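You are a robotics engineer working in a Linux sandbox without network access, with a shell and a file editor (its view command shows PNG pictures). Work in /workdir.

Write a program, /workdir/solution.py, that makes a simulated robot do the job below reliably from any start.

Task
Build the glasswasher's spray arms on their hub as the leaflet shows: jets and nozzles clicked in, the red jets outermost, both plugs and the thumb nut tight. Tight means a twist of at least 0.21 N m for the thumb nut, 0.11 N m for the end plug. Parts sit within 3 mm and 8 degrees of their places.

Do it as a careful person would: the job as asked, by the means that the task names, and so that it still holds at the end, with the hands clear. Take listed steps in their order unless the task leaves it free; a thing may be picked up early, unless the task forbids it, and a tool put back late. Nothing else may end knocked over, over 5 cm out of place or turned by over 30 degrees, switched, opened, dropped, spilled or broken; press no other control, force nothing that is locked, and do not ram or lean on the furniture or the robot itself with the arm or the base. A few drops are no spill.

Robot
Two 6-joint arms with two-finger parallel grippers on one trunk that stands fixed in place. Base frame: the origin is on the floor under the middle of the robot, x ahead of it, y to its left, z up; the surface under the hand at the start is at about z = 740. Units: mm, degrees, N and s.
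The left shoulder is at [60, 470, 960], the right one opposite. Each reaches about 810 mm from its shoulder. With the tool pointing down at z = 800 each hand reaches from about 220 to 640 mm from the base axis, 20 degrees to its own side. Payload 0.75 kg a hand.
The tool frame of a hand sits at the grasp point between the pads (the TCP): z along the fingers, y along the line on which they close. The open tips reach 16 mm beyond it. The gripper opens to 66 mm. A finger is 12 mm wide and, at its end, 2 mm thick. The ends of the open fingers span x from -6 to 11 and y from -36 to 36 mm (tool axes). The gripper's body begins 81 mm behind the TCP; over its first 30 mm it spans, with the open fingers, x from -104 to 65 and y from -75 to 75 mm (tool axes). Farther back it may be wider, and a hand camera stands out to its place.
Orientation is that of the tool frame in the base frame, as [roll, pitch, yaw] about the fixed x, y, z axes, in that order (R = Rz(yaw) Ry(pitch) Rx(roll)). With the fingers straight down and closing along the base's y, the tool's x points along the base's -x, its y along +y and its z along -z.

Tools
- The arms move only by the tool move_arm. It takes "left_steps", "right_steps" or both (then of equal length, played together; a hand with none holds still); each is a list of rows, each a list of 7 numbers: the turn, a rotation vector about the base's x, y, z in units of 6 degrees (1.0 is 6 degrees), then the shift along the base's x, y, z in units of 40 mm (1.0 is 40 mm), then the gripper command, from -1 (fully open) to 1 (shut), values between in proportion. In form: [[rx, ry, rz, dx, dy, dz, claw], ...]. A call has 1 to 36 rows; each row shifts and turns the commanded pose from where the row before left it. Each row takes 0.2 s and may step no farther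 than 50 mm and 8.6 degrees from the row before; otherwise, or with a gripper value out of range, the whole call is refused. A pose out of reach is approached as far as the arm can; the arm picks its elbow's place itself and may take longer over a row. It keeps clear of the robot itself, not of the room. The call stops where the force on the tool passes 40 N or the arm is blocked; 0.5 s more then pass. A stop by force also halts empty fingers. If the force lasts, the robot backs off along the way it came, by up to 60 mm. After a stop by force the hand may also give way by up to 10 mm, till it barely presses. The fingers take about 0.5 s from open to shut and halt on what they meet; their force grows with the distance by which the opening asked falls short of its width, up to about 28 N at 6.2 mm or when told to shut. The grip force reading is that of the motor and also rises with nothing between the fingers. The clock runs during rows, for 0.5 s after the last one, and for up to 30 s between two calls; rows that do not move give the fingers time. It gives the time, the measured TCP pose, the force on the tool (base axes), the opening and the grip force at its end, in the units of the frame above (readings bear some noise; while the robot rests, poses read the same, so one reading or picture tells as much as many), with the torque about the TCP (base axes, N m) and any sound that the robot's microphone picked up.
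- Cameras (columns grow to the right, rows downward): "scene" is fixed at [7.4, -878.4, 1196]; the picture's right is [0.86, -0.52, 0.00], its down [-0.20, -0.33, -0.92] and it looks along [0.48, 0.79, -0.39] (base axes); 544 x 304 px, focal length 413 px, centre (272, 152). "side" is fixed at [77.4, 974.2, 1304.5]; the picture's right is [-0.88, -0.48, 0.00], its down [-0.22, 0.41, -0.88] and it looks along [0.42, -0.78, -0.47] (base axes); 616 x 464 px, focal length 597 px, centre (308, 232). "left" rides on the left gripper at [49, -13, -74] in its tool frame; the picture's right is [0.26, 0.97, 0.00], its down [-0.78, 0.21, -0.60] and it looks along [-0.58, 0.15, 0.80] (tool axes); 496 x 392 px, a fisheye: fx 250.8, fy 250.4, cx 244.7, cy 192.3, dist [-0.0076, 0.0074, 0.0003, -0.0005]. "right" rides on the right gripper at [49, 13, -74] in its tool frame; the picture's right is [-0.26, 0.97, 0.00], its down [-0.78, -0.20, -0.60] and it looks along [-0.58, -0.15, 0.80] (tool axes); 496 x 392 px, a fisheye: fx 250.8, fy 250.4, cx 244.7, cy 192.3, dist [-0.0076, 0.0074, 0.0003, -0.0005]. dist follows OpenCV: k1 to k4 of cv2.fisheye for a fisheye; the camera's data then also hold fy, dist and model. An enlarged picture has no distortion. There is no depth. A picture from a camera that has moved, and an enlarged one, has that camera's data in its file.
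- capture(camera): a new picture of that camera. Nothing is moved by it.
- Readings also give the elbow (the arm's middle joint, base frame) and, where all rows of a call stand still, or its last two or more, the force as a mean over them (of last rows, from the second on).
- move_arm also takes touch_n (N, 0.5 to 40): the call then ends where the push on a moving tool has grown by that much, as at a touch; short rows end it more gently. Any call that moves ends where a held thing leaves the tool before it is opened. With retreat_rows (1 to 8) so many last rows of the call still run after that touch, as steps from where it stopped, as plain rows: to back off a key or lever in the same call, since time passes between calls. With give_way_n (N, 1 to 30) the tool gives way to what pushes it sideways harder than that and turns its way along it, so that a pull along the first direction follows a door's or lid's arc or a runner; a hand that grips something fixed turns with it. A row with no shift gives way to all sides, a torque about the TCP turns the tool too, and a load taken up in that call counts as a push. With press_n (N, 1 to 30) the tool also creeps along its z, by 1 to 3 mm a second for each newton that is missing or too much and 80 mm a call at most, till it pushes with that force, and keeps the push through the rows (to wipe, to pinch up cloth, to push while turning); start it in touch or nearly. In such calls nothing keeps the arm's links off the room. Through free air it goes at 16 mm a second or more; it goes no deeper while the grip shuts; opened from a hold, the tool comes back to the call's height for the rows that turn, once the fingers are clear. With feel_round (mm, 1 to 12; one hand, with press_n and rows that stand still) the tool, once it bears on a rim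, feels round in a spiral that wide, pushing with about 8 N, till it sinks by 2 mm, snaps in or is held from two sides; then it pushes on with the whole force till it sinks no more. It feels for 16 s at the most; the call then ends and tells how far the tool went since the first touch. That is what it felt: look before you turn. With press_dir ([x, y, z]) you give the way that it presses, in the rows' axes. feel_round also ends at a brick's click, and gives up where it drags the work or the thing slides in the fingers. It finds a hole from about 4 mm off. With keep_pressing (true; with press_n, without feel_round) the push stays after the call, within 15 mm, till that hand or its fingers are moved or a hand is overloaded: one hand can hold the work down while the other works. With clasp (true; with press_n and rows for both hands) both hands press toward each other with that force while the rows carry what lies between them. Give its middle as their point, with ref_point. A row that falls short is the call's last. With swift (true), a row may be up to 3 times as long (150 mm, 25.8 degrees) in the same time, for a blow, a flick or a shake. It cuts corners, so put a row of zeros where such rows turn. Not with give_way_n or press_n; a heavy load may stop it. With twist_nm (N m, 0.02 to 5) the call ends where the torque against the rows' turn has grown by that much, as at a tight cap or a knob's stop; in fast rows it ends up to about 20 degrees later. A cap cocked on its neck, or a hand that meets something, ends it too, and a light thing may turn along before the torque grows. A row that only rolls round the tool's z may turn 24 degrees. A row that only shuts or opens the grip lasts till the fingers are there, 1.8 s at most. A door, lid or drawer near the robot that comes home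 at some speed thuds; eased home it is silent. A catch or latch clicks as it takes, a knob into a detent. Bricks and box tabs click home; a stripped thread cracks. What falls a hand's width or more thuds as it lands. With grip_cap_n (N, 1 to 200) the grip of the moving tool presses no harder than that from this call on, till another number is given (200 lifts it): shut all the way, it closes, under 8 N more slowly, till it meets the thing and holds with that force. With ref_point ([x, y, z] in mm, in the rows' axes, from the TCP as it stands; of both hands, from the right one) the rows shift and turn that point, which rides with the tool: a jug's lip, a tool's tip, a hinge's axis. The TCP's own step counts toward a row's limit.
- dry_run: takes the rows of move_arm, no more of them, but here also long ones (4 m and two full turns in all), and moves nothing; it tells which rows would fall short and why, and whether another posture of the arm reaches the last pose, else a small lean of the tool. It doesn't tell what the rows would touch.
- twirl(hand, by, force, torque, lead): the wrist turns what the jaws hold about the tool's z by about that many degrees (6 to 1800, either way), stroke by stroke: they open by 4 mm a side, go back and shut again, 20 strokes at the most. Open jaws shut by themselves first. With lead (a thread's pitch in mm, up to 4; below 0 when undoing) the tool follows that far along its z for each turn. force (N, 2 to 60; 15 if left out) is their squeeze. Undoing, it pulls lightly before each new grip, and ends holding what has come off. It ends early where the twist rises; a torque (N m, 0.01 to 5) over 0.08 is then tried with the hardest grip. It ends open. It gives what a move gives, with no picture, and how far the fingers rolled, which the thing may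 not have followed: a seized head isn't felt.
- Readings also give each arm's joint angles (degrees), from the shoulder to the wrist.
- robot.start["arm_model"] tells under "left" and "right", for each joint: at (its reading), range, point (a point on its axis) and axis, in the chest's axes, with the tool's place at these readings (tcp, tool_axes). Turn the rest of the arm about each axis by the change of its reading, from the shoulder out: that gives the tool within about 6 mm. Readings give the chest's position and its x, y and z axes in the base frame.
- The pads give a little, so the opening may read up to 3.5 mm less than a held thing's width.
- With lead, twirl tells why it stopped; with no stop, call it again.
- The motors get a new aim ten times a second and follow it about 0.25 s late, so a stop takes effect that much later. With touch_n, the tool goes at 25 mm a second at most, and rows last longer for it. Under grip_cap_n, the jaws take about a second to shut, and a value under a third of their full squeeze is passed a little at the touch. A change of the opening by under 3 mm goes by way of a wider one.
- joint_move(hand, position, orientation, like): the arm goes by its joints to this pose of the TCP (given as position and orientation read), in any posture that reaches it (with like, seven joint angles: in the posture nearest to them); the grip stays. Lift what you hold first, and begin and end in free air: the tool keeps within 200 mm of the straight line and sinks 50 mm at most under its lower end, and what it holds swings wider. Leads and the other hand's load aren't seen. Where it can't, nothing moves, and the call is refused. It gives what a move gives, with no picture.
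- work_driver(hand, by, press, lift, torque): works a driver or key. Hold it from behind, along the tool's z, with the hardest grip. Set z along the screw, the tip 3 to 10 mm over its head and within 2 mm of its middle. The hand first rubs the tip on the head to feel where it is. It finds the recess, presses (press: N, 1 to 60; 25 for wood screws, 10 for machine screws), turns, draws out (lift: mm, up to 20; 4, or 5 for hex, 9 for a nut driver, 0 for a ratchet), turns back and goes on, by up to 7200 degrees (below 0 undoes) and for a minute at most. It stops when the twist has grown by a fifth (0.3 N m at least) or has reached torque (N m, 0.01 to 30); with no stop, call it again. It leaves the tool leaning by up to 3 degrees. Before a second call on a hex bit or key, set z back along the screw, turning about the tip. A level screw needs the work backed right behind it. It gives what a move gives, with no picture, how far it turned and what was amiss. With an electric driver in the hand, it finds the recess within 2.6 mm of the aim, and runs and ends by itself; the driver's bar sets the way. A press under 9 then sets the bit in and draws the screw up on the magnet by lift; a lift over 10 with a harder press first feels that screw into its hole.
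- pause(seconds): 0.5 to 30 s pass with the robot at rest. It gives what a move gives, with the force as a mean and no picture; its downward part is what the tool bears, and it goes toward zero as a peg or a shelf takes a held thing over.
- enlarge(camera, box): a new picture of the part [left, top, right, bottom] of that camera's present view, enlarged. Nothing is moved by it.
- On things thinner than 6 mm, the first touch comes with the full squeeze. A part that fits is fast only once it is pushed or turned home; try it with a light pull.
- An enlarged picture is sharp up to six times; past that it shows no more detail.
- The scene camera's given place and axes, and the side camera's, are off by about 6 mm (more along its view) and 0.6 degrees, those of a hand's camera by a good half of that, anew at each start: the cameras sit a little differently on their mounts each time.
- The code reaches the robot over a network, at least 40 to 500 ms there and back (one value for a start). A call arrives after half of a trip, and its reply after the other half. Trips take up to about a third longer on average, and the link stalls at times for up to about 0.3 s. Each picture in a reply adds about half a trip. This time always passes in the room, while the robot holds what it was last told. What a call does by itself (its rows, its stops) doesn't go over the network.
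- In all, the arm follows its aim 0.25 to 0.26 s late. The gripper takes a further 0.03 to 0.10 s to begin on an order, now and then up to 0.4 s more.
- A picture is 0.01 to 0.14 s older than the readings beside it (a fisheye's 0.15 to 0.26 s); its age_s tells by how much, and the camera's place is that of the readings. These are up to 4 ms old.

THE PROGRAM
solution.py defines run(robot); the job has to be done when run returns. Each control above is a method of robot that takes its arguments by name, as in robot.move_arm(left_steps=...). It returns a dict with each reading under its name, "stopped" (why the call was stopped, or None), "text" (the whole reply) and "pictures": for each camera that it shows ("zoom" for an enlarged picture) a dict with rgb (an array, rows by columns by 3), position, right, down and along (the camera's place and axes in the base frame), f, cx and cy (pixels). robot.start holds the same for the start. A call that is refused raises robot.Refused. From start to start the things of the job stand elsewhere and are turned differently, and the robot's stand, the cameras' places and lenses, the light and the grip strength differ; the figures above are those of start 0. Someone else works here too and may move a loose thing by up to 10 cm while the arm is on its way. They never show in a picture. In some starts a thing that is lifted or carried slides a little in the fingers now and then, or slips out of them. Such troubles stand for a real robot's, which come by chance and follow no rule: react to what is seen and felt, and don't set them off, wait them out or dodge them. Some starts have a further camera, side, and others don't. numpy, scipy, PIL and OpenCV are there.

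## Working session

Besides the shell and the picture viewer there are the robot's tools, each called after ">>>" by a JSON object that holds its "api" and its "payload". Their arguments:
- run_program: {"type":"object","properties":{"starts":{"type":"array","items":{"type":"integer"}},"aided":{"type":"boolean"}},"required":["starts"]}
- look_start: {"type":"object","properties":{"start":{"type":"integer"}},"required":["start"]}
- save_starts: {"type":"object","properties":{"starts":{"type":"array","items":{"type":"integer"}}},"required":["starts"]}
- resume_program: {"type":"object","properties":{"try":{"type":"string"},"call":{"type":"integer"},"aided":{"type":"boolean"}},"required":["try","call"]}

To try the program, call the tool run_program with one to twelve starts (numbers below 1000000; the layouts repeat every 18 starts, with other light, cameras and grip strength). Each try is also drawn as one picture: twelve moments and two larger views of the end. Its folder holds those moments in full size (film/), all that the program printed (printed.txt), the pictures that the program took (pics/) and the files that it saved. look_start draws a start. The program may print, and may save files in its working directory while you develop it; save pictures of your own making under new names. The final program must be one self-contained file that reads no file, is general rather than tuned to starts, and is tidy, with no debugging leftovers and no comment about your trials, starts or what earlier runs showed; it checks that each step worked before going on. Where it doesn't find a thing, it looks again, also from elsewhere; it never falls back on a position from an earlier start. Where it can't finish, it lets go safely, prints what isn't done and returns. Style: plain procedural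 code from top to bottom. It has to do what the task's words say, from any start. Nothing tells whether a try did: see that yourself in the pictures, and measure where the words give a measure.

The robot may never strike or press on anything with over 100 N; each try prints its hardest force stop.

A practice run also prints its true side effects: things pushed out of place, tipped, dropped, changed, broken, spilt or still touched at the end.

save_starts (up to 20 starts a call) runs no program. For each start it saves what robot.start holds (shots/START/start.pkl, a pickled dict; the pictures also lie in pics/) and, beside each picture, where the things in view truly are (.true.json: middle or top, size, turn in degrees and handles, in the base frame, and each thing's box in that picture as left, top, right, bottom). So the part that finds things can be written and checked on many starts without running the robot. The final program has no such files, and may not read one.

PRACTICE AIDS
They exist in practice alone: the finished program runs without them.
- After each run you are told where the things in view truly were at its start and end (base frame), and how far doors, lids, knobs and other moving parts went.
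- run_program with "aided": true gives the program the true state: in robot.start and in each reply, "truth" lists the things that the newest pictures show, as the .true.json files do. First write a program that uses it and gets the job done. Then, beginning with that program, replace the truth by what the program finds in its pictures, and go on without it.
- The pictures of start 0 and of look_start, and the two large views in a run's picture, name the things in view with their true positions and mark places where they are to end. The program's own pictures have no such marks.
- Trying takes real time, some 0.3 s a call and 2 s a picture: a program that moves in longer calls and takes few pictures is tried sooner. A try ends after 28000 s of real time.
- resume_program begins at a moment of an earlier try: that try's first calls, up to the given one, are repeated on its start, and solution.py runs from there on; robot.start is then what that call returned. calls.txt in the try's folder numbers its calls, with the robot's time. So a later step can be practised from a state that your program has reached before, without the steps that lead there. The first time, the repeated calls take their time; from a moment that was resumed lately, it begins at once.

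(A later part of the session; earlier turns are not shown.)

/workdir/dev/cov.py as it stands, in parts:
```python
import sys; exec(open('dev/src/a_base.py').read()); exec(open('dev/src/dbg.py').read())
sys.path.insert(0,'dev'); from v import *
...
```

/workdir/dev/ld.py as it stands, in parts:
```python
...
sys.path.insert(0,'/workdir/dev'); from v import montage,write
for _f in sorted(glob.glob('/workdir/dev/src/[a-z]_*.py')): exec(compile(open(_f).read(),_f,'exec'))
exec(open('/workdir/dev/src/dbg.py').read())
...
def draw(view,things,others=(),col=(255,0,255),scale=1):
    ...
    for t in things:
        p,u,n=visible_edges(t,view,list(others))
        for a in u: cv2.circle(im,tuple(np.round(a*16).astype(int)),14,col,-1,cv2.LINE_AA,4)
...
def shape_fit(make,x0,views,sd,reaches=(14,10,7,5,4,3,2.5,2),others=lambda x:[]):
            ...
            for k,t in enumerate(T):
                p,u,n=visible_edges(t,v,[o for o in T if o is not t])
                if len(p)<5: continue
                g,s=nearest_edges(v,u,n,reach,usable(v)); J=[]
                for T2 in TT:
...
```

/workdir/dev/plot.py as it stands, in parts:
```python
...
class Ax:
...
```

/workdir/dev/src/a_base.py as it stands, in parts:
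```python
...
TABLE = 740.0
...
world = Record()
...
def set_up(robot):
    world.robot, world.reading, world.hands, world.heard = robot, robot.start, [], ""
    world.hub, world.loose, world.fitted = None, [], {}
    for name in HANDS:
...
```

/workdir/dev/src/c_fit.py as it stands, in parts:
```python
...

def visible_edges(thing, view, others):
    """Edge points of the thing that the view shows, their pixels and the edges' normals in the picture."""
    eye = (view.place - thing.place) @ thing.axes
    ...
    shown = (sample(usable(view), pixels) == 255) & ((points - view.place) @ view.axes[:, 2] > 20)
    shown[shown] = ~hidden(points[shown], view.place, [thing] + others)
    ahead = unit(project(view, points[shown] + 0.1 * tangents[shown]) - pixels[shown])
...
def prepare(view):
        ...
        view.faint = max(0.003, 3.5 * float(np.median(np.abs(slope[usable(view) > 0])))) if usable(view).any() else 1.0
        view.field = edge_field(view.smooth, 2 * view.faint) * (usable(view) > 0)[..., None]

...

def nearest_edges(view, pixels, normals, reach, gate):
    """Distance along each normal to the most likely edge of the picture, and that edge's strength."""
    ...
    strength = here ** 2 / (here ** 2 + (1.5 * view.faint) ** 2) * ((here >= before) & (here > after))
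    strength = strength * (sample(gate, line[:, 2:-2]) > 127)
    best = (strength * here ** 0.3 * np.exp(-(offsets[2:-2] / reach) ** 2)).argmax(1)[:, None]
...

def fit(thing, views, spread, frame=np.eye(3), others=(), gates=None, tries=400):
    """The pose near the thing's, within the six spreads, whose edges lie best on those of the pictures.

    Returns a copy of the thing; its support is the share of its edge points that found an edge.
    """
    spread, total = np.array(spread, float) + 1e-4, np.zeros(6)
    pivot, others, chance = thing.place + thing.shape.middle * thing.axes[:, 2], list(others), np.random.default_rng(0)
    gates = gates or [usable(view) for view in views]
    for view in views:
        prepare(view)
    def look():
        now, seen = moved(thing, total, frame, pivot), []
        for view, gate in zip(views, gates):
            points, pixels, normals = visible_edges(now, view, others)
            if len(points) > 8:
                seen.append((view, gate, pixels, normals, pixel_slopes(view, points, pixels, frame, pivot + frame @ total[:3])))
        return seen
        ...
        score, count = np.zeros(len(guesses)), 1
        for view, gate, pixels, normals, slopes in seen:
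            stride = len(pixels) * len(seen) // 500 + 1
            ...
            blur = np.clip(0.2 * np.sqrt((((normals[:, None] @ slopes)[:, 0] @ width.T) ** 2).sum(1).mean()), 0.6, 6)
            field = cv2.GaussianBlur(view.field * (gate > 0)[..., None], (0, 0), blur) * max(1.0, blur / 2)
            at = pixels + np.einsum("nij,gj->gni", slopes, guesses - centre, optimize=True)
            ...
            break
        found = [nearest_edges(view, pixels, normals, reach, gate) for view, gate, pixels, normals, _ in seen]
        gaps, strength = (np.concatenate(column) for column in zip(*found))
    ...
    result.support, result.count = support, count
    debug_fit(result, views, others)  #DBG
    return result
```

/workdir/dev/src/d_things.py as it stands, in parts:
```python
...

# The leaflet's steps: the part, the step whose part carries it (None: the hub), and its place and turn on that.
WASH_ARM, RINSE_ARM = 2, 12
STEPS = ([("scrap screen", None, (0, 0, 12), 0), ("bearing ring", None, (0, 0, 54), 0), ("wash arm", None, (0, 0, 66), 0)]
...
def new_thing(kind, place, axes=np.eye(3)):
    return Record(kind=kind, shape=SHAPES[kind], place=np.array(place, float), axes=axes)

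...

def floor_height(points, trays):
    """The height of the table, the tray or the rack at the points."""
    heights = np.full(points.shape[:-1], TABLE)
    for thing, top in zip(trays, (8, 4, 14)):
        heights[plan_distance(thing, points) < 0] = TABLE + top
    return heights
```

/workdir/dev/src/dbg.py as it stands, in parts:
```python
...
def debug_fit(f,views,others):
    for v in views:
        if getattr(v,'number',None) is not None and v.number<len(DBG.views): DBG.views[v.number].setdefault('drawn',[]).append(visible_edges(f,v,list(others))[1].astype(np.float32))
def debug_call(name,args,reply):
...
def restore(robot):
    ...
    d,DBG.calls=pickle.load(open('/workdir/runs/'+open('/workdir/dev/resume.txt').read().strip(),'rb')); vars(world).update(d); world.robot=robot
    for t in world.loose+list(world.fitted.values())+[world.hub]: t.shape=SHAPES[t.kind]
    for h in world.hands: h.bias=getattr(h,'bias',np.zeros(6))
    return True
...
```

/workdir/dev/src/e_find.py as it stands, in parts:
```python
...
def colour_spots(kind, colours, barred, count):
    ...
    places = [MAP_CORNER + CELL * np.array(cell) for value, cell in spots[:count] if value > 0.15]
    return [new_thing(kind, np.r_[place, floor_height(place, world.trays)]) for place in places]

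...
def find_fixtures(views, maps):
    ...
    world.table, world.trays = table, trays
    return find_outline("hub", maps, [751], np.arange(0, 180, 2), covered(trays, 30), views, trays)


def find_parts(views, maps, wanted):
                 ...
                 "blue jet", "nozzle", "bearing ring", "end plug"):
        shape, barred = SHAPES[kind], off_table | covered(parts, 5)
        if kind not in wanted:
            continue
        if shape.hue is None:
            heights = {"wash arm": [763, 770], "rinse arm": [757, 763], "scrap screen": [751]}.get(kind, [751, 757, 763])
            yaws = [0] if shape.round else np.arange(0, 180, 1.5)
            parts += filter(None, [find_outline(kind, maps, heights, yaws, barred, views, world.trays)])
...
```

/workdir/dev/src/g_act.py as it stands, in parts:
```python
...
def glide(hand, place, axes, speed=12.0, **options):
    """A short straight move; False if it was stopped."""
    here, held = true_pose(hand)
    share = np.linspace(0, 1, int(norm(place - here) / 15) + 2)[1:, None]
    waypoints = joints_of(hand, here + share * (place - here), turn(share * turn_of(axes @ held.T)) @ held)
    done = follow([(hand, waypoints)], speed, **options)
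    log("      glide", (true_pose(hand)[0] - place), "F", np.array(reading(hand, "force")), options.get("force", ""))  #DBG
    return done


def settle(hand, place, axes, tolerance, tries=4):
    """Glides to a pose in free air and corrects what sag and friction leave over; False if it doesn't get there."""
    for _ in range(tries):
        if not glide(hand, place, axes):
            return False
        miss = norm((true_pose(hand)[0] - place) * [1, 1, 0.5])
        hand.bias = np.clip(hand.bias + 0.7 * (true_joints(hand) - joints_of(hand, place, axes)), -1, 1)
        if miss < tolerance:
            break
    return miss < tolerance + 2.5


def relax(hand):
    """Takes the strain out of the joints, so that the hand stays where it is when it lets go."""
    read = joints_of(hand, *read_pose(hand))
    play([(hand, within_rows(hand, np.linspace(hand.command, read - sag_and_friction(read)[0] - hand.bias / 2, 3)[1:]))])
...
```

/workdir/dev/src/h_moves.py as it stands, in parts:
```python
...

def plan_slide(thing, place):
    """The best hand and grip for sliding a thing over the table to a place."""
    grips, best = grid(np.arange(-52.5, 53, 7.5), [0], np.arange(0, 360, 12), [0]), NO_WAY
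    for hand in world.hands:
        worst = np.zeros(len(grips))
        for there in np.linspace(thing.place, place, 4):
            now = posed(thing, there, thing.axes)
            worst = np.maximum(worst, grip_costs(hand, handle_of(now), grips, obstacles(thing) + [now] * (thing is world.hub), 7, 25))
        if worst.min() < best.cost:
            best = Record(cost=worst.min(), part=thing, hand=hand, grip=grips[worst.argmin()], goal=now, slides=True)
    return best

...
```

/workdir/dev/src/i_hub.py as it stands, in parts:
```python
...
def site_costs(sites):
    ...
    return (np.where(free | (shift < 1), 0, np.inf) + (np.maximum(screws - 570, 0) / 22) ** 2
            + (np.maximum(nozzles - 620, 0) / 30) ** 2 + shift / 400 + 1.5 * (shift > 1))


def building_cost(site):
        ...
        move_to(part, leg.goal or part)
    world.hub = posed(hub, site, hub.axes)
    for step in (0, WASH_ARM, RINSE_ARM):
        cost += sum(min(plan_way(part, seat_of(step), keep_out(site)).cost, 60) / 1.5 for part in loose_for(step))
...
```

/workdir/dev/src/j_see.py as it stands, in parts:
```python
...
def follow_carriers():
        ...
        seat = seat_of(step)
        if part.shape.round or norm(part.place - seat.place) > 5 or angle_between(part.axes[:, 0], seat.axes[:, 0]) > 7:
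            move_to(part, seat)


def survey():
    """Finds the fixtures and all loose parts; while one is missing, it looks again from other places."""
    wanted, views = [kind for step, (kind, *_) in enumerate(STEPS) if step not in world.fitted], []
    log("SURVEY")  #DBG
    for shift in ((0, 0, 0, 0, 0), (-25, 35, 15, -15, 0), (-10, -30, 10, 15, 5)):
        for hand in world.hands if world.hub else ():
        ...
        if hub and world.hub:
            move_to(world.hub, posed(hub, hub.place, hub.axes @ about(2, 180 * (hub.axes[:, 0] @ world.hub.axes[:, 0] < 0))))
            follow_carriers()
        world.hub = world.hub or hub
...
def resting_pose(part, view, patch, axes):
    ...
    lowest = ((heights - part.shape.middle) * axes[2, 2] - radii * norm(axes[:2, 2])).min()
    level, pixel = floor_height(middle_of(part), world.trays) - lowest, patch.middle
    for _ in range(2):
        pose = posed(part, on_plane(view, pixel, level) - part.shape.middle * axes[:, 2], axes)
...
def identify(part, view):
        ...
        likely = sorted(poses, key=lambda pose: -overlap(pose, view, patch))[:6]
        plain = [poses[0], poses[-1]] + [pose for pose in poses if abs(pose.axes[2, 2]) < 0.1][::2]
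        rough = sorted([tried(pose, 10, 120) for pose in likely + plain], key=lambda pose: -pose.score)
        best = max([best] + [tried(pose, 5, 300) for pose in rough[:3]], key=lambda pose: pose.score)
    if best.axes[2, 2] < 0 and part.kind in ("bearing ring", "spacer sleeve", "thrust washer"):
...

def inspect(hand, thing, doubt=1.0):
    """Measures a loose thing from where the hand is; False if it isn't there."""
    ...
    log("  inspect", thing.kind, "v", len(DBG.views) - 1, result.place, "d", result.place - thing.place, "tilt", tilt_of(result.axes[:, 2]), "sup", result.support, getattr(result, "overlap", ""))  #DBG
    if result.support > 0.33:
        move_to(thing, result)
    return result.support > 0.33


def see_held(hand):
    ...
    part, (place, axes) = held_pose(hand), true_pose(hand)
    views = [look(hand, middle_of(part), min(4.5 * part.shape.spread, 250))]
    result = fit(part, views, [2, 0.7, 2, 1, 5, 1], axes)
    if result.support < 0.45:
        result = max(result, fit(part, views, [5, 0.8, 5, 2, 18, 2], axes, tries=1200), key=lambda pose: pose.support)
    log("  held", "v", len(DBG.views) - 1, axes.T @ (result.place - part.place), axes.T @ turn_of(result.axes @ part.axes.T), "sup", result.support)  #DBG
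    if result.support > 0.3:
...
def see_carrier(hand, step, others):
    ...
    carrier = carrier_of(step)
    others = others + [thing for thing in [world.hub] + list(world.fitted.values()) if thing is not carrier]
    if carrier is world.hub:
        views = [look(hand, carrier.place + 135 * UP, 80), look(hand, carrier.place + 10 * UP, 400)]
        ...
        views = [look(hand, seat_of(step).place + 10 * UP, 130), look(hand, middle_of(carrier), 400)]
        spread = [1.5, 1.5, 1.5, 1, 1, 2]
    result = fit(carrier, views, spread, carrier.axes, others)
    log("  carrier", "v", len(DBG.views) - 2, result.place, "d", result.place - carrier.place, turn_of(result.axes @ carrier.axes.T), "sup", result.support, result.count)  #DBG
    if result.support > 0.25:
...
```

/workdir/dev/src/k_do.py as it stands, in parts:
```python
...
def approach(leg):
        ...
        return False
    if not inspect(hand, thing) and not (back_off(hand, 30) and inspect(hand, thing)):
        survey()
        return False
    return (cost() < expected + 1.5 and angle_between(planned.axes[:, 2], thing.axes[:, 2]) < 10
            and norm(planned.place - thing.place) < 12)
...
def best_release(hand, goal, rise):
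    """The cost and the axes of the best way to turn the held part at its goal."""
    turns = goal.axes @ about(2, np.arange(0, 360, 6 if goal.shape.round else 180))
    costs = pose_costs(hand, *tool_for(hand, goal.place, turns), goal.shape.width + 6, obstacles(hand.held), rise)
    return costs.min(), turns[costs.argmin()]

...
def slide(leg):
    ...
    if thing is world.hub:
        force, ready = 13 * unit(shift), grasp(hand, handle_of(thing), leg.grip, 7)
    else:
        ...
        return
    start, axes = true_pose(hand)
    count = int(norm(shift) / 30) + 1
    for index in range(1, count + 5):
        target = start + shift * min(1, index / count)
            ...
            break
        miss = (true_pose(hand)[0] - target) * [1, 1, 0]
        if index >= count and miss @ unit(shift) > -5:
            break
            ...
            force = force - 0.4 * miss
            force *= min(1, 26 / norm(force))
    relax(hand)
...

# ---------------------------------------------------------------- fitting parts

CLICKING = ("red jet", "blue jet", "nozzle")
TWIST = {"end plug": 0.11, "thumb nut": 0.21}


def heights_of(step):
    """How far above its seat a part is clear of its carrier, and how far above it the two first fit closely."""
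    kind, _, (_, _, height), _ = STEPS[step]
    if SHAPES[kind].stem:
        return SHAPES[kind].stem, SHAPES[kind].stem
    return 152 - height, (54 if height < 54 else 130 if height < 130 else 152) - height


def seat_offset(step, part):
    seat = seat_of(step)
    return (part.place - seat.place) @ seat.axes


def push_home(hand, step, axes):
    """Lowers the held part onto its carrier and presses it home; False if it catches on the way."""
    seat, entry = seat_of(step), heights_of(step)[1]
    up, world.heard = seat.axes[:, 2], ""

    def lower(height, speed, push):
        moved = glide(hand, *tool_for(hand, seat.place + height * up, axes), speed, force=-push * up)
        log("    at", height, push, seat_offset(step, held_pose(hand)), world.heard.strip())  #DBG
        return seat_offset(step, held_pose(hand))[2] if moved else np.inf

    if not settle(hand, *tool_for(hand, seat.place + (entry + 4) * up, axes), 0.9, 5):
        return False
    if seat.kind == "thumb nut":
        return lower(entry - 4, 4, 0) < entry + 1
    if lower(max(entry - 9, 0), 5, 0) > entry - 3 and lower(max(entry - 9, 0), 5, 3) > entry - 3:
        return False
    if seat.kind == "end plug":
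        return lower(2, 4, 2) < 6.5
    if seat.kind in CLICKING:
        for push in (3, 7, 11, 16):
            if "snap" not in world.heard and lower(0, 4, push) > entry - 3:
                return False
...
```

```bash
cd /workdir
grep -n "gates" dev/src/*.py | grep -v c_fit; python3 - <<'E'
import re
def sub(f,a,b,n=1):
    s=open('/workdir/dev/src/'+f).read(); assert s.count(a)>=1,(f,a); open('/workdir/dev/src/'+f,'w').write(s.replace(a,b) if n==0 else s.replace(a,b,n))
# ---- fit with riders, no gates
sub('c_fit.py','def nearest_edges(view, pixels, normals, reach, gate):','def nearest_edges(view, pixels, normals, reach):')
sub('c_fit.py','sample(gate, line[:, 2:-2])','sample(usable(view), line[:, 2:-2])')
sub('c_fit.py','''others=(), gates=None, tries=400):
    """The pose near the thing's, within the six spreads, whose edges lie best on those of the pictures.

    Returns a copy of the thing; its support is the share of its edge points that found an edge.
''','''others=(), riders=(), tries=400):
    """The pose near the thing's, within the six spreads, whose edges lie best on those of the pictures.

    Others may hide it, riders move with it. Returns a copy of the thing; its support is the share of the
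    edge points that found an edge.
''')
sub('c_fit.py','''    gates = gates or [usable(view) for view in views]
''','')
sub('c_fit.py','''        now, seen = moved(thing, total, frame, pivot), []
        for view, gate in zip(views, gates):
            points, pixels, normals = visible_edges(now, view, others)
            if len(points) > 8:
                seen.append((view, gate, pixels,''','''        group, seen = [moved(member, total, frame, pivot) for member in (thing, *riders)], []
        for view in views:
            points, pixels, normals = map(np.vstack, zip(*[visible_edges(member, view, group + others) for member in group]))
            if len(points) > 8:
                seen.append((view, pixels,''')
sub('c_fit.py','for view, gate, pixels, normals, slopes in seen:','for view, pixels, normals, slopes in seen:')
sub('c_fit.py','view.field * (gate > 0)[..., None]','view.field')
sub('c_fit.py','nearest_edges(view, pixels, normals, reach, gate) for view, gate, pixels','nearest_edges(view, pixels, normals, reach) for view, pixels')
sub('c_fit.py','def visible_edges(thing, view, others):\n    """Edge points of the thing that the view shows,','def visible_edges(thing, view, things):\n    """Edge points of the thing that none of the things hides,')
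sub('c_fit.py','hidden(points[shown], view.place, [thing] + others)','hidden(points[shown], view.place, things)')
sub('c_fit.py','debug_fit(result, views, others)  #DBG','debug_fit([moved(member, total, frame, pivot) for member in (thing, *riders)], views, others)  #DBG')
sub('dbg.py','.append(visible_edges(f,v,list(others))[1].astype(np.float32))','.append(np.vstack([visible_edges(t,v,f+list(others))[1] for t in f]).astype(np.float32))')
sub('../ld.py','visible_edges(t,view,list(others))','visible_edges(t,view,[t]+list(others))')
sub('../ld.py','visible_edges(t,v,[o for o in T if o is not t])','visible_edges(t,v,T)')
sub('../ld.py','nearest_edges(v,u,n,reach,usable(v))','nearest_edges(v,u,n,reach)')
# ---- world state
sub('a_base.py','world.hub, world.loose, world.fitted = None, [], {}','world.hub, world.loose, world.fitted, world.done, world.missed = None, [], {}, set(), []')
sub('dbg.py',"    for h in world.hands: h.bias=getattr","    world.done=d.get('done',set(range(world.next))); world.missed=d.get('missed',[])\n    for h in world.hands: h.bias=getattr")
# ---- floor
sub('d_things.py','''def floor_height(points, trays):
    """The height of the table, the tray or the rack at the points."""
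    heights = np.full(points.shape[:-1], TABLE)
    for thing, top in zip(trays, (8, 4, 14)):
        heights[plan_distance(thing, points) < 0] = TABLE + top
    return heights
''','''def floor_height(points, floors):
    """The height of the table, or of the tray, rack or hub's plate on it, at the points."""
    heights = np.full(points.shape[:-1], TABLE)
    for thing in floors:
        heights[plan_distance(thing, points) < 0] = TABLE + FLOORS[thing.kind]
    return heights


def is_aloft(part):
    """Whether a part is up on the work and not on the table."""
    return middle_of(part)[2] > TABLE + 45
''')
sub('d_things.py','''
# The leaflet's steps''','''FLOORS = {"mat tray": 8, "steel tray": 4, "rack": 14, "hub": 11}

# The leaflet's steps''')
sub('e_find.py','floor_height(place, world.trays)','floor_height(place, world.trays + [world.hub])')
sub('e_find.py','''    return find_outline("hub", maps, [751], np.arange(0, 180, 2), covered(trays, 30), views, trays)
''','''    yaws, barred = np.arange(0, 180, 2), covered(trays, 30)
    if world.hub:
        yaws = bearing(world.hub.axes[:, 0]) + np.arange(-44, 45, 2)
        barred |= norm((map_points(0) - world.hub.place)[..., :2]) > 130
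    return find_outline("hub", maps, [751], yaws, barred, views, trays)
''')
sub('e_find.py','''        shape, barred = SHAPES[kind], off_table | covered(parts, 5)
        if kind not in wanted:
            continue
''','''        if kind not in wanted:
            continue
        doubted = sum(0.15 * covered([spot], 6) for spot in world.missed if spot.kind == kind and not is_aloft(spot))
        shape, barred = SHAPES[kind], (off_table | covered(parts, 5)) + doubted * SHAPES[kind].small
''')
sub('j_see.py','''    wanted, views = [kind for step, (kind, *_) in enumerate(STEPS) if step not in world.fitted], []
    log("SURVEY")  #DBG
''','''    wanted, views = [kind for step, (kind, *_) in enumerate(STEPS) if step not in world.fitted], []
    log("SURVEY")  #DBG
''')
sub('j_see.py','''            move_to(world.hub, posed(hub, hub.place, hub.axes @ about(2, 180 * (hub.axes[:, 0] @ world.hub.axes[:, 0] < 0))))
''','''            move_to(world.hub, hub)
''')
sub('j_see.py','''    level, pixel = floor_height(middle_of(part), world.trays) - lowest, patch.middle
''','''    floor = part.place[2] if is_aloft(part) else floor_height(middle_of(part), world.trays + [world.hub])
    level, pixel = floor - lowest, patch.middle
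''')
sub('j_see.py','''        plain = [poses[0], poses[-1]] + [pose for pose in poses if abs(pose.axes[2, 2]) < 0.1][::2]
''','''        plain = [poses[0], poses[-1]] + [pose for pose in poses if abs(pose.axes[2, 2]) < 0.1][::2]
        plain += [posed(part, part.place, about(2, yaw) @ about(1, 16)) for yaw in range(0, 360, 45) if is_aloft(part)]
''')
sub('j_see.py','''    if result.support > 0.33:
        move_to(thing, result)
    return result.support > 0.33
''','''    if result.support > 0.33:
        move_to(thing, unspun(result, thing.axes))
    return result.support > 0.33
''')
sub('j_see.py','''def inspect(hand''','''def unspun(thing, axes):
    """A round thing turned about its own axis so that it comes nearest to these axes."""
    between = thing.axes.T @ axes
    spin = np.degrees(np.arctan2(between[1, 0] - between[0, 1], between[0, 0] + between[1, 1]))
    return posed(thing, thing.place, thing.axes @ about(2, spin * thing.shape.round))


def inspect(hand''')
sub('j_see.py','''    views = [look(hand, middle_of(part), min(4.5 * part.shape.spread, 250))]
    result = fit(part, views, [2, 0.7, 2, 1, 5, 1], axes)
    if result.support < 0.45:
        result = max(result, fit(part, views, [5, 0.8, 5, 2, 18, 2], axes, tries=1200), key=lambda pose: pose.support)
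''','''    views, others = [look(hand, middle_of(part), min(4.5 * part.shape.spread, 250))], list(world.fitted.values())
    result = fit(part, views, [2, 0.7, 2, 1, 5, 1], axes, others)
    if result.support < 0.45:
        wider = fit(part, views, [5, 0.8, 5, 2, 18, 2], axes, others, tries=1200)
        result = max(result, wider, key=lambda pose: pose.support)
''')
sub('j_see.py','''    others = others + [thing for thing in [world.hub] + list(world.fitted.values()) if thing is not carrier]
''','''    riders = [seat_of(other) for other in world.done if other != step and STEPS[other][1] == STEPS[step][1] is not None]
    others = others + [world.hub] * (carrier is not world.hub) + [
        thing for other, thing in world.fitted.items() if thing is not carrier and not (thing.shape.stem and other in world.done)]
''')
sub('j_see.py','''        spread = [1.5, 1.5, 1.5, 1, 1, 2]
    result = fit(carrier, views, spread, carrier.axes, others)
''','''        spread = [2, 2, 2, 1.2, 1.2, 2.5]
    result = fit(carrier, views, spread, carrier.axes, others, riders)
''')
sub('j_see.py','''        if part.shape.round or norm(part.place - seat.place) > 5 or angle_between(part.axes[:, 0], seat.axes[:, 0]) > 7:
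            move_to(part, seat)
''','''        if part.shape.round or norm(part.place - seat.place) > 5 or angle_between(part.axes[:, 0], seat.axes[:, 0]) > 7:
            move_to(part, posed(seat, seat.place + part.proud * seat.axes[:, 2], seat.axes))
''')
sub('d_things.py','place=np.array(place, float), axes=axes)','place=np.array(place, float), axes=axes, proud=0.0)')
sub('dbg.py','t.shape=SHAPES[t.kind]','t.shape=SHAPES[t.kind]; t.proud=getattr(t,"proud",0.)')
# ---- hub slide planning
sub('h_moves.py','''        worst = np.zeros(len(grips))
        for there in np.linspace(thing.place, place, 4):
            now = posed(thing, there, thing.axes)
            worst = np.maximum(worst, grip_costs(hand, handle_of(now), grips, obstacles(thing) + [now] * (thing is world.hub), 7, 25))
''','''        worst = np.zeros(len(grips))
        for there in np.linspace(thing.place, place, 4):
            now = posed(thing, there, thing.axes)
            worst = np.maximum(worst, grip_costs(hand, handle_of(now), grips, obstacles(thing) + [now] * (thing is world.hub), 7, 25))
        if thing is world.hub:
            worst += swing_strain(hand, place) + 5 * np.cos(np.radians(grips[:, 2] - bearing(place - thing.place))) ** 4
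''')
sub('h_moves.py','''def plan_slide(thing, place):
    """The best hand and grip for sliding a thing over the table to a place."""
''','''def swing_strain(hand, places):
    """A cost for drawing the hub to these places: the arm's first joint is too weak to draw it across the arm."""
    lever = np.cross(world.hub.place - hand.shoulder, unit((places - world.hub.place) * [1, 1, 0]))[..., 2]
    return 2 * (lever / 400) ** 6


def plan_slide(thing, place):
    """The best hand and grip for sliding a thing to a place; the hub is too heavy to follow by friction alone."""
''')
sub('i_hub.py','''            + (np.maximum(nozzles - 620, 0) / 30) ** 2 + shift / 400 + 1.5 * (shift > 1))
''','''            + (np.maximum(nozzles - 620, 0) / 30) ** 2 + shift / 400 + 1.0 * (shift > 1)
            + np.min([swing_strain(hand, sites) for hand in world.hands], 0) / 2)
''')
sub('i_hub.py','''    world.hub = posed(hub, site, hub.axes)
''','''    cost += min(plan_hub_slide(site).cost, 15) / 3 if norm(site - hub.place) > 1 else 0
    world.hub = posed(hub, site, hub.axes)
''')
sub('g_act.py','''        miss = norm((true_pose(hand)[0] - place) * [1, 1, 0.5])
        hand.bias = np.clip(hand.bias + 0.7 * (true_joints(hand) - joints_of(hand, place, axes)), -1, 1)
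        if miss < tolerance:
            break
    return miss < tolerance + 2.5
''','''        here, held = true_pose(hand)
        miss = norm((here + held @ FINGERTIP - place - axes @ FINGERTIP) * [1, 1, 0.4])
        hand.bias = np.clip(hand.bias + 0.45 * (true_joints(hand) - joints_of(hand, place, axes)), -1, 1)
        if miss < tolerance + 0.15 * attempt:
            break
    return miss < tolerance + 2.5
''')
sub('g_act.py','''    for _ in range(tries):
        if not glide(hand, place, axes):''','''    for attempt in range(tries):
        if not glide(hand, place, axes):''')
E
python3 - <<'E'
s=open('/workdir/dev/src/k_do.py').read()
head=s[:s.index('# ---------------------------------------------------------------- fitting parts')]
head=head.replace('''    if not inspect(hand, thing) and not (back_off(hand, 30) and inspect(hand, thing)):
        survey()
''','''    if not inspect(hand, thing) and not (back_off(hand, 30) and inspect(hand, thing)):
        world.missed.append(planned)
        survey()
''')
head=head.replace('''    """The cost and the axes of the best way to turn the held part at its goal."""
    turns = goal.axes @ about(2, np.arange(0, 360, 6 if goal.shape.round else 180))
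    costs = pose_costs(hand, *tool_for(hand, goal.place, turns), goal.shape.width + 6, obstacles(hand.held), rise)
''','''    """The cost and the axes of the best way to turn the held part at its goal; a thread needs room to be started."""
    turns = goal.axes @ about(2, np.arange(0, 360, 6 if goal.shape.round else 180))
    costs = pose_costs(hand, *tool_for(hand, goal.place, turns), goal.shape.width + 6, obstacles(hand.held), rise)
    if goal.kind in TWIST and is_aloft(goal):
        costs = costs + np.mean([np.minimum(np.roll(costs, steps), 12) for steps in range(12)], 0)
''')
head=head.replace('''    start, axes = true_pose(hand)
    count = int(norm(shift) / 30) + 1
''','''    (start, axes), origin, count = true_pose(hand), thing.place, int(norm(shift) / 30) + 1
''')
head=head.replace('''        miss = (true_pose(hand)[0] - target) * [1, 1, 0]
''','''        thing.place = origin + (true_pose(hand)[0] - start) * [1, 1, 0]
        miss = (true_pose(hand)[0] - target) * [1, 1, 0]
''')
head=head.replace('''    relax(hand)
    thing.place = thing.place + (true_pose(hand)[0] - start) * [1, 1, 0]
''','''    relax(hand)
''')
head=head.replace("force, ready = 13 * unit(shift), grasp","force, ready = 12 * unit(shift), grasp").replace("force *= min(1, 26 / norm(force))","force *= min(1, 22 / norm(force))")
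tail='''# ---------------------------------------------------------------- fitting parts

CLICKING = ("red jet", "blue jet", "nozzle")
TWIST = {"end plug": 0.11, "thumb nut": 0.21}


def heights_of(step):
    """How far above its seat a part is clear of its carrier, and how far above it the two first fit closely."""
    kind, _, (_, _, height), _ = STEPS[step]
    if SHAPES[kind].stem:
        return SHAPES[kind].stem, SHAPES[kind].stem
    return 152 - height, (54 if height < 54 else 130 if height < 130 else 152) - height


def seat_offset(step, part):
    seat = seat_of(step)
    return (part.place - seat.place) @ seat.axes


def over_seat(hand, step, offset, yaw):
    """The tool's pose that holds the part at this offset from its seat and so turned on it."""
    seat = seat_of(step)
    return tool_for(hand, seat.place + np.asarray(offset) @ seat.axes.T, seat.axes @ about(2, yaw))


def lower(hand, step, yaw, height, push, wiggle=False):
    """Pushes the held part toward a height over its seat, if asked in a small circle; returns the height it gets to."""
    gap = seat_offset(step, held_pose(hand))[2] - height
    offsets = np.linspace([0, 0, height + gap], [0, 0, height], int(abs(gap) / 15) + 2)[1:]
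    if wiggle:
        offsets = height * UP + np.r_[[1.6] * 12, 0][:, None] * heading(np.arange(13) * 45)
    waypoints = joints_of(hand, *over_seat(hand, step, offsets, yaw))
    moved = follow([(hand, waypoints)], 1.5 if wiggle else 12 if gap > 20 else 4, force=-push * UP)
    log("    at", height, push, "wiggle" * wiggle, seat_offset(step, held_pose(hand)), world.heard.strip(), np.array(reading(hand, "force")))  #DBG
    return seat_offset(step, held_pose(hand))[2] if moved else np.inf


def has_entered(hand, step):
    """Looks whether the held part stands upright and well inside its hole or on its stud."""
    see_held(hand)
    see_carrier(hand, step, [held_pose(hand)])
    part = held_pose(hand)
    tilt = angle_between(part.axes[:, 2], seat_of(step).axes[:, 2])
    log("    entered?", seat_offset(step, part), "tilt", tilt)  #DBG
    return seat_offset(step, part)[2] < heights_of(step)[1] - 4 and tilt < 7


def slip_over(hand, step, yaw):
    """Lets the held part down the spindle."""
    entry = heights_of(step)[1]
    if all(lower(hand, step, yaw, max(entry - 9, 0), *way) > entry - 3 for way in ((0,), (2,), (3, True))):
        return False
    return any(lower(hand, step, yaw, *way) < enough
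               for *way, enough in ((0, 0, 1), (-1, 2, 2.5), (-1, 3, True, 2.5), (-1, 7, 2.5)))


def click_in(hand, step, yaw):
    """Pushes the held part into its hole till it clicks, but no harder than the grip holds."""
    for push, wiggle in ((0, False), (3, False), (3, True), (6, False), (10, False)):
        if "snap" not in world.heard and push == 6 and not has_entered(hand, step):
            return False
        if "snap" not in world.heard and np.isinf(lower(hand, step, yaw, 0, push, wiggle)):
            return False
    return "snap" in world.heard or has_entered(hand, step)


def start_thread(hand, step, yaw):
    """Sets the held part on its thread and gives it a first part of a turn, so that it stands by itself."""
    if np.isinf(lower(hand, step, yaw, 3, 0) + lower(hand, step, yaw, 3, 1.5)):
        return False
    if not any(np.isfinite(lower(hand, step, yaw, 3, push, True)) and has_entered(hand, step) for push in (1.5, 4)):
        return False
    places, axes = over_seat(hand, step, seat_offset(step, held_pose(hand)) * UP, yaw - np.arange(0, 91, 10))
    costs = pose_costs(hand, places, axes, hand.held.shape.width + 6, obstacles(hand.held), 5)
    count = max(1, np.argmax(np.r_[costs > 10, True]))
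    log("    thread start", 10 * count - 10)  #DBG
    follow([(hand, joints_of(hand, places[:count], axes[:count]))], 30, force=-1.0 * UP, twist_nm=0.15)
    return True


def is_seated(hand, step, part):
    """Looks whether the part sits upright on its carrier, and notes how far it stands proud."""
    see_carrier(hand, step, [part])
    seat, play = seat_of(step), 0.3 if part.shape.stem else 0.8
    guess = unspun(posed(part, seat.place + part.proud * seat.axes[:, 2], seat.axes), part.axes) if part.shape.round else part
    result = fit(guess, [look(hand, middle_of(guess), min(35 + 4 * part.shape.spread, 300))],
                 [play, play, 3, 2, 2, 0] if part.shape.small else [2, 2, 2, 1, 1, 2 * (not part.shape.round)], seat.axes,
                 [thing for thing in [world.hub] + list(world.fitted.values()) if thing is not part])
    offset, tilt = seat_offset(step, result), angle_between(result.axes[:, 2], seat.axes[:, 2])
    log("  seated?", step, "v", len(DBG.views) - 1, offset, "tilt", tilt, "sup", result.support)  #DBG
    highest = heights_of(step)[1] - 2 if part.kind in TWIST or part.kind in CLICKING else 3
    if result.support < 0.35 or norm(offset[:2]) > 3 or tilt > 7 or not -5 < offset[2] < highest:
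        return False
    move_to(part, result)
    part.proud = max(offset[2], 0)
    return True


def note_fit(hand, step, part):
    """Lists the part as fitted if it sits on its carrier, else as loose; True if it sits there."""
    world.loose = [other for other in world.loose if other is not part]
    world.fitted.pop(step, None)
    if is_seated(hand, step, part):
        part.axes = part.axes @ about(2, 180 * (part.axes[:, 0] @ seat_of(step).axes[:, 0] < 0))
        world.fitted[step] = part
        return True
    world.loose.append(part)
    inspect(hand, part)
    return False


def fit_on(hand, step):
    """Puts the held part on its carrier; if it won't go on, it is set aside for a new try."""
    part, (clear, entry) = hand.held, heights_of(step)
    put_in = start_thread if part.kind in TWIST else click_in if part.kind in CLICKING else slip_over
    axes = bring_over(hand, seat_of(step), clear + 14)
    for _ in range(5 if axes is not None else 0):
        if not see_carrier(hand, step, [held_pose(hand)]):
            set_aside(hand)
            return survey()
        yaw = bearing(seat_of(step).axes.T @ axes[:, 0])
        yaw = yaw if part.shape.round else 180 * round(yaw / 180)
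        if (settle(hand, *over_seat(hand, step, (entry + 4) * UP, yaw), 0.7, 7) and put_in(hand, step, yaw)
                and is_gripped(hand, part)):
            let_go(hand)
            part.proud = 4.5 * (part.kind in TWIST)
            if note_fit(hand, step, part) and (put_in is slip_over or "snap" in world.heard):
                part.proud = 0.0
                world.done.add(step)
            return
        log("RETRY", step)  #DBG
        if not is_gripped(hand, part) or not glide(hand, *over_seat(hand, step, (clear + 14) * UP, yaw), rest=1):
            break
        see_held(hand)
    if not is_lost(hand):
        set_aside(hand)


def carry_out(leg, step=None):
    """Does one leg: a slide, a move to a waiting place, or, with a step, the fitting of its part."""
    hand, part = leg.hand, leg.part
    log("LEG", step, part.kind, part.place, hand.name, leg.grip, "slide" if leg.slides else "", "to", leg.goal.place, "cost", leg.cost)  #DBG
    if not approach(leg):
        return
    if leg.slides:
        return slide(leg)
    if not grasp(hand, part, leg.grip):
        return
    take_hold(hand, part, leg.grip)
    place, axes = true_pose(hand)
    on_spindle = norm((part.place - world.hub.place)[:2]) < 12
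    rise = world.hub.place[2] + 166 - part.place[2] if on_spindle else 15
    glide(hand, place + rise * UP - (0 if on_spindle or is_aloft(part) else 12) * axes[:, 2], axes, 15)
    if is_lost(hand):
        return
    if step is not None:
        fit_on(hand, step)
    elif not put_down(hand, leg.goal):
        set_aside(hand)


def press_home(step):
    """Presses a jet or nozzle that stands proud with the shut fingertips; True once it is down."""
    part = world.fitted[step]
    choice = best_grips(handle_of(part), obstacles(part))
    best = np.unravel_index(choice.costs.argmin(), choice.costs.shape)
    hand, grip = world.hands[best[0]], choice.grips[best]
    place, axes = grip_pose(handle_of(part), grip)
    log("PRESS", step, hand.name, grip, choice.costs[best])  #DBG
    hand.opening = 50
    if not travel(hand, place - HOVER * axes[:, 2], axes) or not note_fit(hand, step, part):
        return False
    if part.proud > 0.7 and reach_in(hand, handle_of(part), grip):
        place, axes = grip_pose(handle_of(part), grip)
        for push in (2, 6, 10, 15):
            if "snap" in world.heard or not glide(hand, place - 3.5 * UP, axes, 4, force=-push * UP):
                break
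        relax(hand)
        back_off(hand)
        set_jaws(hand, 50)
    return note_fit(hand, step, part) and (part.proud < 1.1 or "snap" in world.heard)


# ---------------------------------------------------------------- screwing

def plan_strokes(part, things):
    """The hand, and the grips from first to last, of the best clockwise stroke about the part's axis."""
    best, azimuths = (np.inf, None, None), np.arange(360, -150, -10)
    for hand in world.hands:
        for lean in np.arange(0, 46, 5):
            options = grid([lean], [0], azimuths, [0])
            costs = grip_costs(hand, part, options, things, 5) + (lean / 30) ** 2
            for count in (16, 13, 10, 7, 5):
                worst = np.lib.stride_tricks.sliding_window_view(costs, count).max(1) + 24 / (count - 1)
                best = min(best, (worst.min(), hand, options[worst.argmin():][:count]), key=lambda option: option[0])
    log("  strokes", best[0], best[1] and best[1].name, best[1] and best[2][[0, -1]].ravel())  #DBG
    return best[1:]


def wrist_twist(hand):
    """The clockwise twist that the fingers exert about the upright, from the wrist's last joint."""
    axis = true_pose(hand)[1][:, 2]
    return np.dot(reading(hand, "moment"), read_pose(hand)[1][:, 2]) / axis[2]


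def swing(hand, part, grip, azimuth, speed, **options):
    """Turns the tool about the part's axis from its present azimuth to another one."""
    now = azimuth + wrap(bearing(true_pose(hand)[1][:, 1]) - 90 - azimuth)
    arc = grid(grip[:1], grip[1:2], np.linspace(now, azimuth, int(abs(now - azimuth) / 10) + 2)[1:], [0])
    return follow([(hand, joints_of(hand, *grip_pose(part, arc)))], speed, **options)


def proves_tight(hand, part, grip, needed):
    """Turns on in small steps till the wrist's twist is well over what is needed."""
    for step in range(1, 10):
        if not swing(hand, part, grip, grip[2] - 5 * step, 30) or not is_gripped(hand, part):
            return False
        log("    twist", wrist_twist(hand), np.array(reading(hand, "force")))  #DBG
        if wrist_twist(hand) > 1.25 * needed + 0.12:
            return True
    return False


def turn_down(hand, part, stroke):
    """Turns a part that stands between the open fingers, stroke by stroke; True once it is tight."""
    first, needed, resisted = stroke[0], TWIST[part.kind], False
    pressed = posed(part, part.place - 1.5 * UP, part.axes)
    for _ in range(int(2400 / (first[2] - stroke[-1, 2]))):
        set_jaws(hand, 0)
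        if not is_gripped(hand, part):
            break
        tight = resisted and proves_tight(hand, pressed, first, needed)
        resisted = not resisted and not (swing(hand, pressed, first, stroke[-1, 2], 45, twist_nm=needed + 0.08)
                                         and wrist_twist(hand) < needed)
        log("  stroke", resisted, tight, wrist_twist(hand), wrap(bearing(true_pose(hand)[1][:, 1]) - 90 - first[2]), reading(hand, "opening"), true_pose(hand)[0] - part.place, np.array(reading(hand, "force")))  #DBG
        if not is_gripped(hand, part):
            break
        relax(hand)
        set_jaws(hand, part.shape.width + 12)
        if tight or not swing(hand, part, first, first[2], 45):
            return tight
    return False


def tighten(step):
    """Screws a plug or the nut down; True once it is tight and on its seat."""
    part = world.fitted[step]
    hand, stroke = plan_strokes(posed(part, part.place, np.eye(3)), obstacles(part))
    if hand is None:
        return False
    place, axes = grip_pose(posed(part, part.place, np.eye(3)), stroke[0])
    hand.opening = part.shape.width + 24
    if not travel(hand, place - HOVER * axes[:, 2], axes) or not note_fit(hand, step, part):
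        return False
    upright = posed(part, part.place, np.eye(3))
    tight = reach_in(hand, upright, stroke[0], 6) and turn_down(hand, upright, stroke)
    set_jaws(hand, part.shape.width + 12)
    back_off(hand)
    part.proud = 0.0 if tight else part.proud / 2
    return note_fit(hand, step, part) and tight and part.proud < 2.5


# ---------------------------------------------------------------- the job

def prepare_site():
    """Clears a place where the hands reach all of the work, and draws the hub there."""
    for slides_left in range(4, -1, -1):
        site = choose_site() if slides_left else world.hub.place
        for _ in range(30):
            areas = keep_out(site)
            leg = min([NO_WAY] + [plan_way(part, None, areas) for part in in_the_way(areas)], key=lambda option: option.cost)
            if leg.goal is None:
                break
            carry_out(leg)
        if norm(site - world.hub.place) < 8:
            return
        leg = plan_hub_slide(site)
        if leg.goal is not None:
            carry_out(leg)


def bring(step):
    """Does the next leg that brings a part for the step toward its seat."""
    seat = seat_of(step)
    if not loose_for(step):
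        world.loose.append(seat_of(step))
    areas = keep_out(world.hub.place) if seat.shape.round else []
    leg = min([NO_WAY] + [plan_way(part, seat, areas) for part in loose_for(step)], key=lambda option: option.cost)
    if leg.goal is None:
        survey()
    else:
        carry_out(leg, step if leg.goal is seat else None)


def build():
    """Works on the first open step till none is left; a part that is heard to pop out opens its step again."""
    tries = [0] * len(STEPS)
    while len(world.done) < len(STEPS):
        step, world.heard = min(set(range(len(STEPS))) - world.done), ""
        tries[step] += 1
        if tries[step] > 20:
            raise RuntimeError(f"the {STEPS[step][0]} could not be fitted")
        if step not in world.fitted:
            bring(step)
        elif tighten(step) if STEPS[step][0] in TWIST else press_home(step):
            world.fitted[step].proud = 0.0
            world.done.add(step)
        if "pop" in world.heard:
            world.done -= {other for other in world.done if STEPS[other][0] in CLICKING}
        if step in world.done: checkpoint(step)  #DBG
'''
open('/workdir/dev/src/k_do.py','w').write(head+tail)
E
cat > dev/y1.py <<'E'

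def main(robot):
    set_up(robot); world.next=-1
    if not restore(robot):
        for hand in world.hands: anchor(hand)
        if CACHED: cached_survey(start_no()%18)
        else: survey()
        checkpoint('survey')
    if world.next<0: prepare_site(); world.next=0; checkpoint('site')
    build()
    for hand in world.hands: park(hand)
    print('ALL DONE'); log('ALL DONE')
CACHED=True
def run(robot): guarded(main,robot)
E
cat dev/t_plan.py; dev/mk.sh y1; echo 022_start12/cp_12.pkl > dev/resume.txt
```

```text
exec(open('dev/ld.py').read())
L=log
def nm(leg): return (f"{leg.hand.name[0]}{'S' if leg.slides else ''}{leg.grip[0]:.0f}{'+' if leg.grip[1] else ''}{'r' if leg.grip[3] else ''}" if hasattr(leg,'hand') else '')+f":{leg.cost:.0f}"
for s in map(int,sys.argv[1].split(',')):
    load(f'sv{s}'); cached_survey(s); t0=time.time(); log=lambda *a:0; site=choose_site(); o=f'{s} {world.hub.place[:2].round()} {bearing(world.hub.axes[:,0]):.0f} -> {site[:2].round()} c{site_costs(site[None])[0]:.1f} '; av=keep_out(site)
    for k in range(10):
        I=in_the_way(av)
        if not I: break
        leg=min((plan_way(part,None,av) for part in I),key=lambda l:l.cost); o+=f'{leg.part.kind[:4] if hasattr(leg,"part") else [p.kind for p in I]}/{nm(leg)} '
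        if not np.isfinite(leg.cost): break
        move_to(leg.part,leg.goal)
    while norm(site-world.hub.place)>5:
        b=plan_hub_slide(site); o+=f'| {nm(b)} '
        if not np.isfinite(b.cost): break
        world.hub.place=b.goal.place
    world.hub.place=site; av=keep_out(site); o+='\n    '
    for step in range(len(STEPS)):
      for k in range(6):
        seat=seat_of(step)
        leg,part=min(((plan_way(p,seat,av),p) for p in world.loose if p.kind==seat.kind),key=lambda a:a[0].cost)
        if leg.cost>4.5 or k or leg.goal is not seat: o+=('' if k else f' [{step}]')+nm(leg)
        if not np.isfinite(leg.cost) or leg.goal is seat: break
        move_to(leg.part,leg.goal); o+='>'
      world.loose=[t for t in world.loose if t is not part]; world.fitted[step]=seat
    print(o,'t%.0f'%(time.time()-t0),flush=True)
2181 solution.py
```

```bash
cd /workdir; ls; ls dev dev/src; wc -l dev/src/*.py; cat dev/resume.txt; cat dev/mk.sh; cat dev/y1.py
```

```text
__pycache__
dev
pics
runs
shots
solution.py
start0
dev:
ba.py
ba2.py
ba3.py
ba_009_start0.pkl
ba_009_start1.pkl
ba_009_start2.pkl
cov.py
e1.py
e2.py
e3.py
e4.py
e5.py
e6.py
err0.py
fr.py
kin.py
ld.py
leaf.png
lib0.py
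m_scene_0.png
m_scene_1.png
m_side_0.png
m_side_1.png
mk.sh
mnt.py
mont.py
o.png
o1.png
plot.py
resume.txt
s.py
src
t_all.py
t_cal.py
t_cal2.py
t_cal3.py
t_dim.py
t_dim2.py
t_draw.py
t_fin.py
t_find.py
t_k.py
t_lag.py
t_lag2.py
t_lag3.py
t_lag4.py
t_m.py
t_noz.py
t_o.py
t_plan.py
t_v.py
t_x.py
v.py
x1.py
x2.py
x3.py
x4.py
x5.py
x6.py
x7.py
x8.py
x9.py
y1.py
z0.png
z1.png
z2.png

dev/src:
a_base.py
b_calib.py
c_fit.py
d_things.py
dbg.py
e_find.py
f_plan.py
g_act.py
h_moves.py
i_hub.py
j_see.py
k_do.py
   360 dev/src/a_base.py
    63 dev/src/b_calib.py
   217 dev/src/c_fit.py
   172 dev/src/d_things.py
    69 dev/src/dbg.py
   170 dev/src/e_find.py
   138 dev/src/f_plan.py
    83 dev/src/g_act.py
   155 dev/src/h_moves.py
    71 dev/src/i_hub.py
   201 dev/src/j_see.py
   468 dev/src/k_do.py
  2167 total
022_start12/cp_12.pkl
#!/bin/bash
# mk.sh X : solution = sources + dbg + dev/X.py
cd /workdir; cat dev/src/[a-y]_*.py dev/src/dbg.py dev/$1.py > solution.py; python3 -m py_compile solution.py && wc -l solution.py

def main(robot):
    set_up(robot); world.next=-1
    if not restore(robot):
        for hand in world.hands: anchor(hand)
        if CACHED: cached_survey(start_no()%18)
        else: survey()
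        checkpoint('survey')
    if world.next<0: prepare_site(); world.next=0; checkpoint('site')
    build()
    for hand in world.hands: park(hand)
    print('ALL DONE'); log('ALL DONE')
CACHED=True
def run(robot): guarded(main,robot)
```

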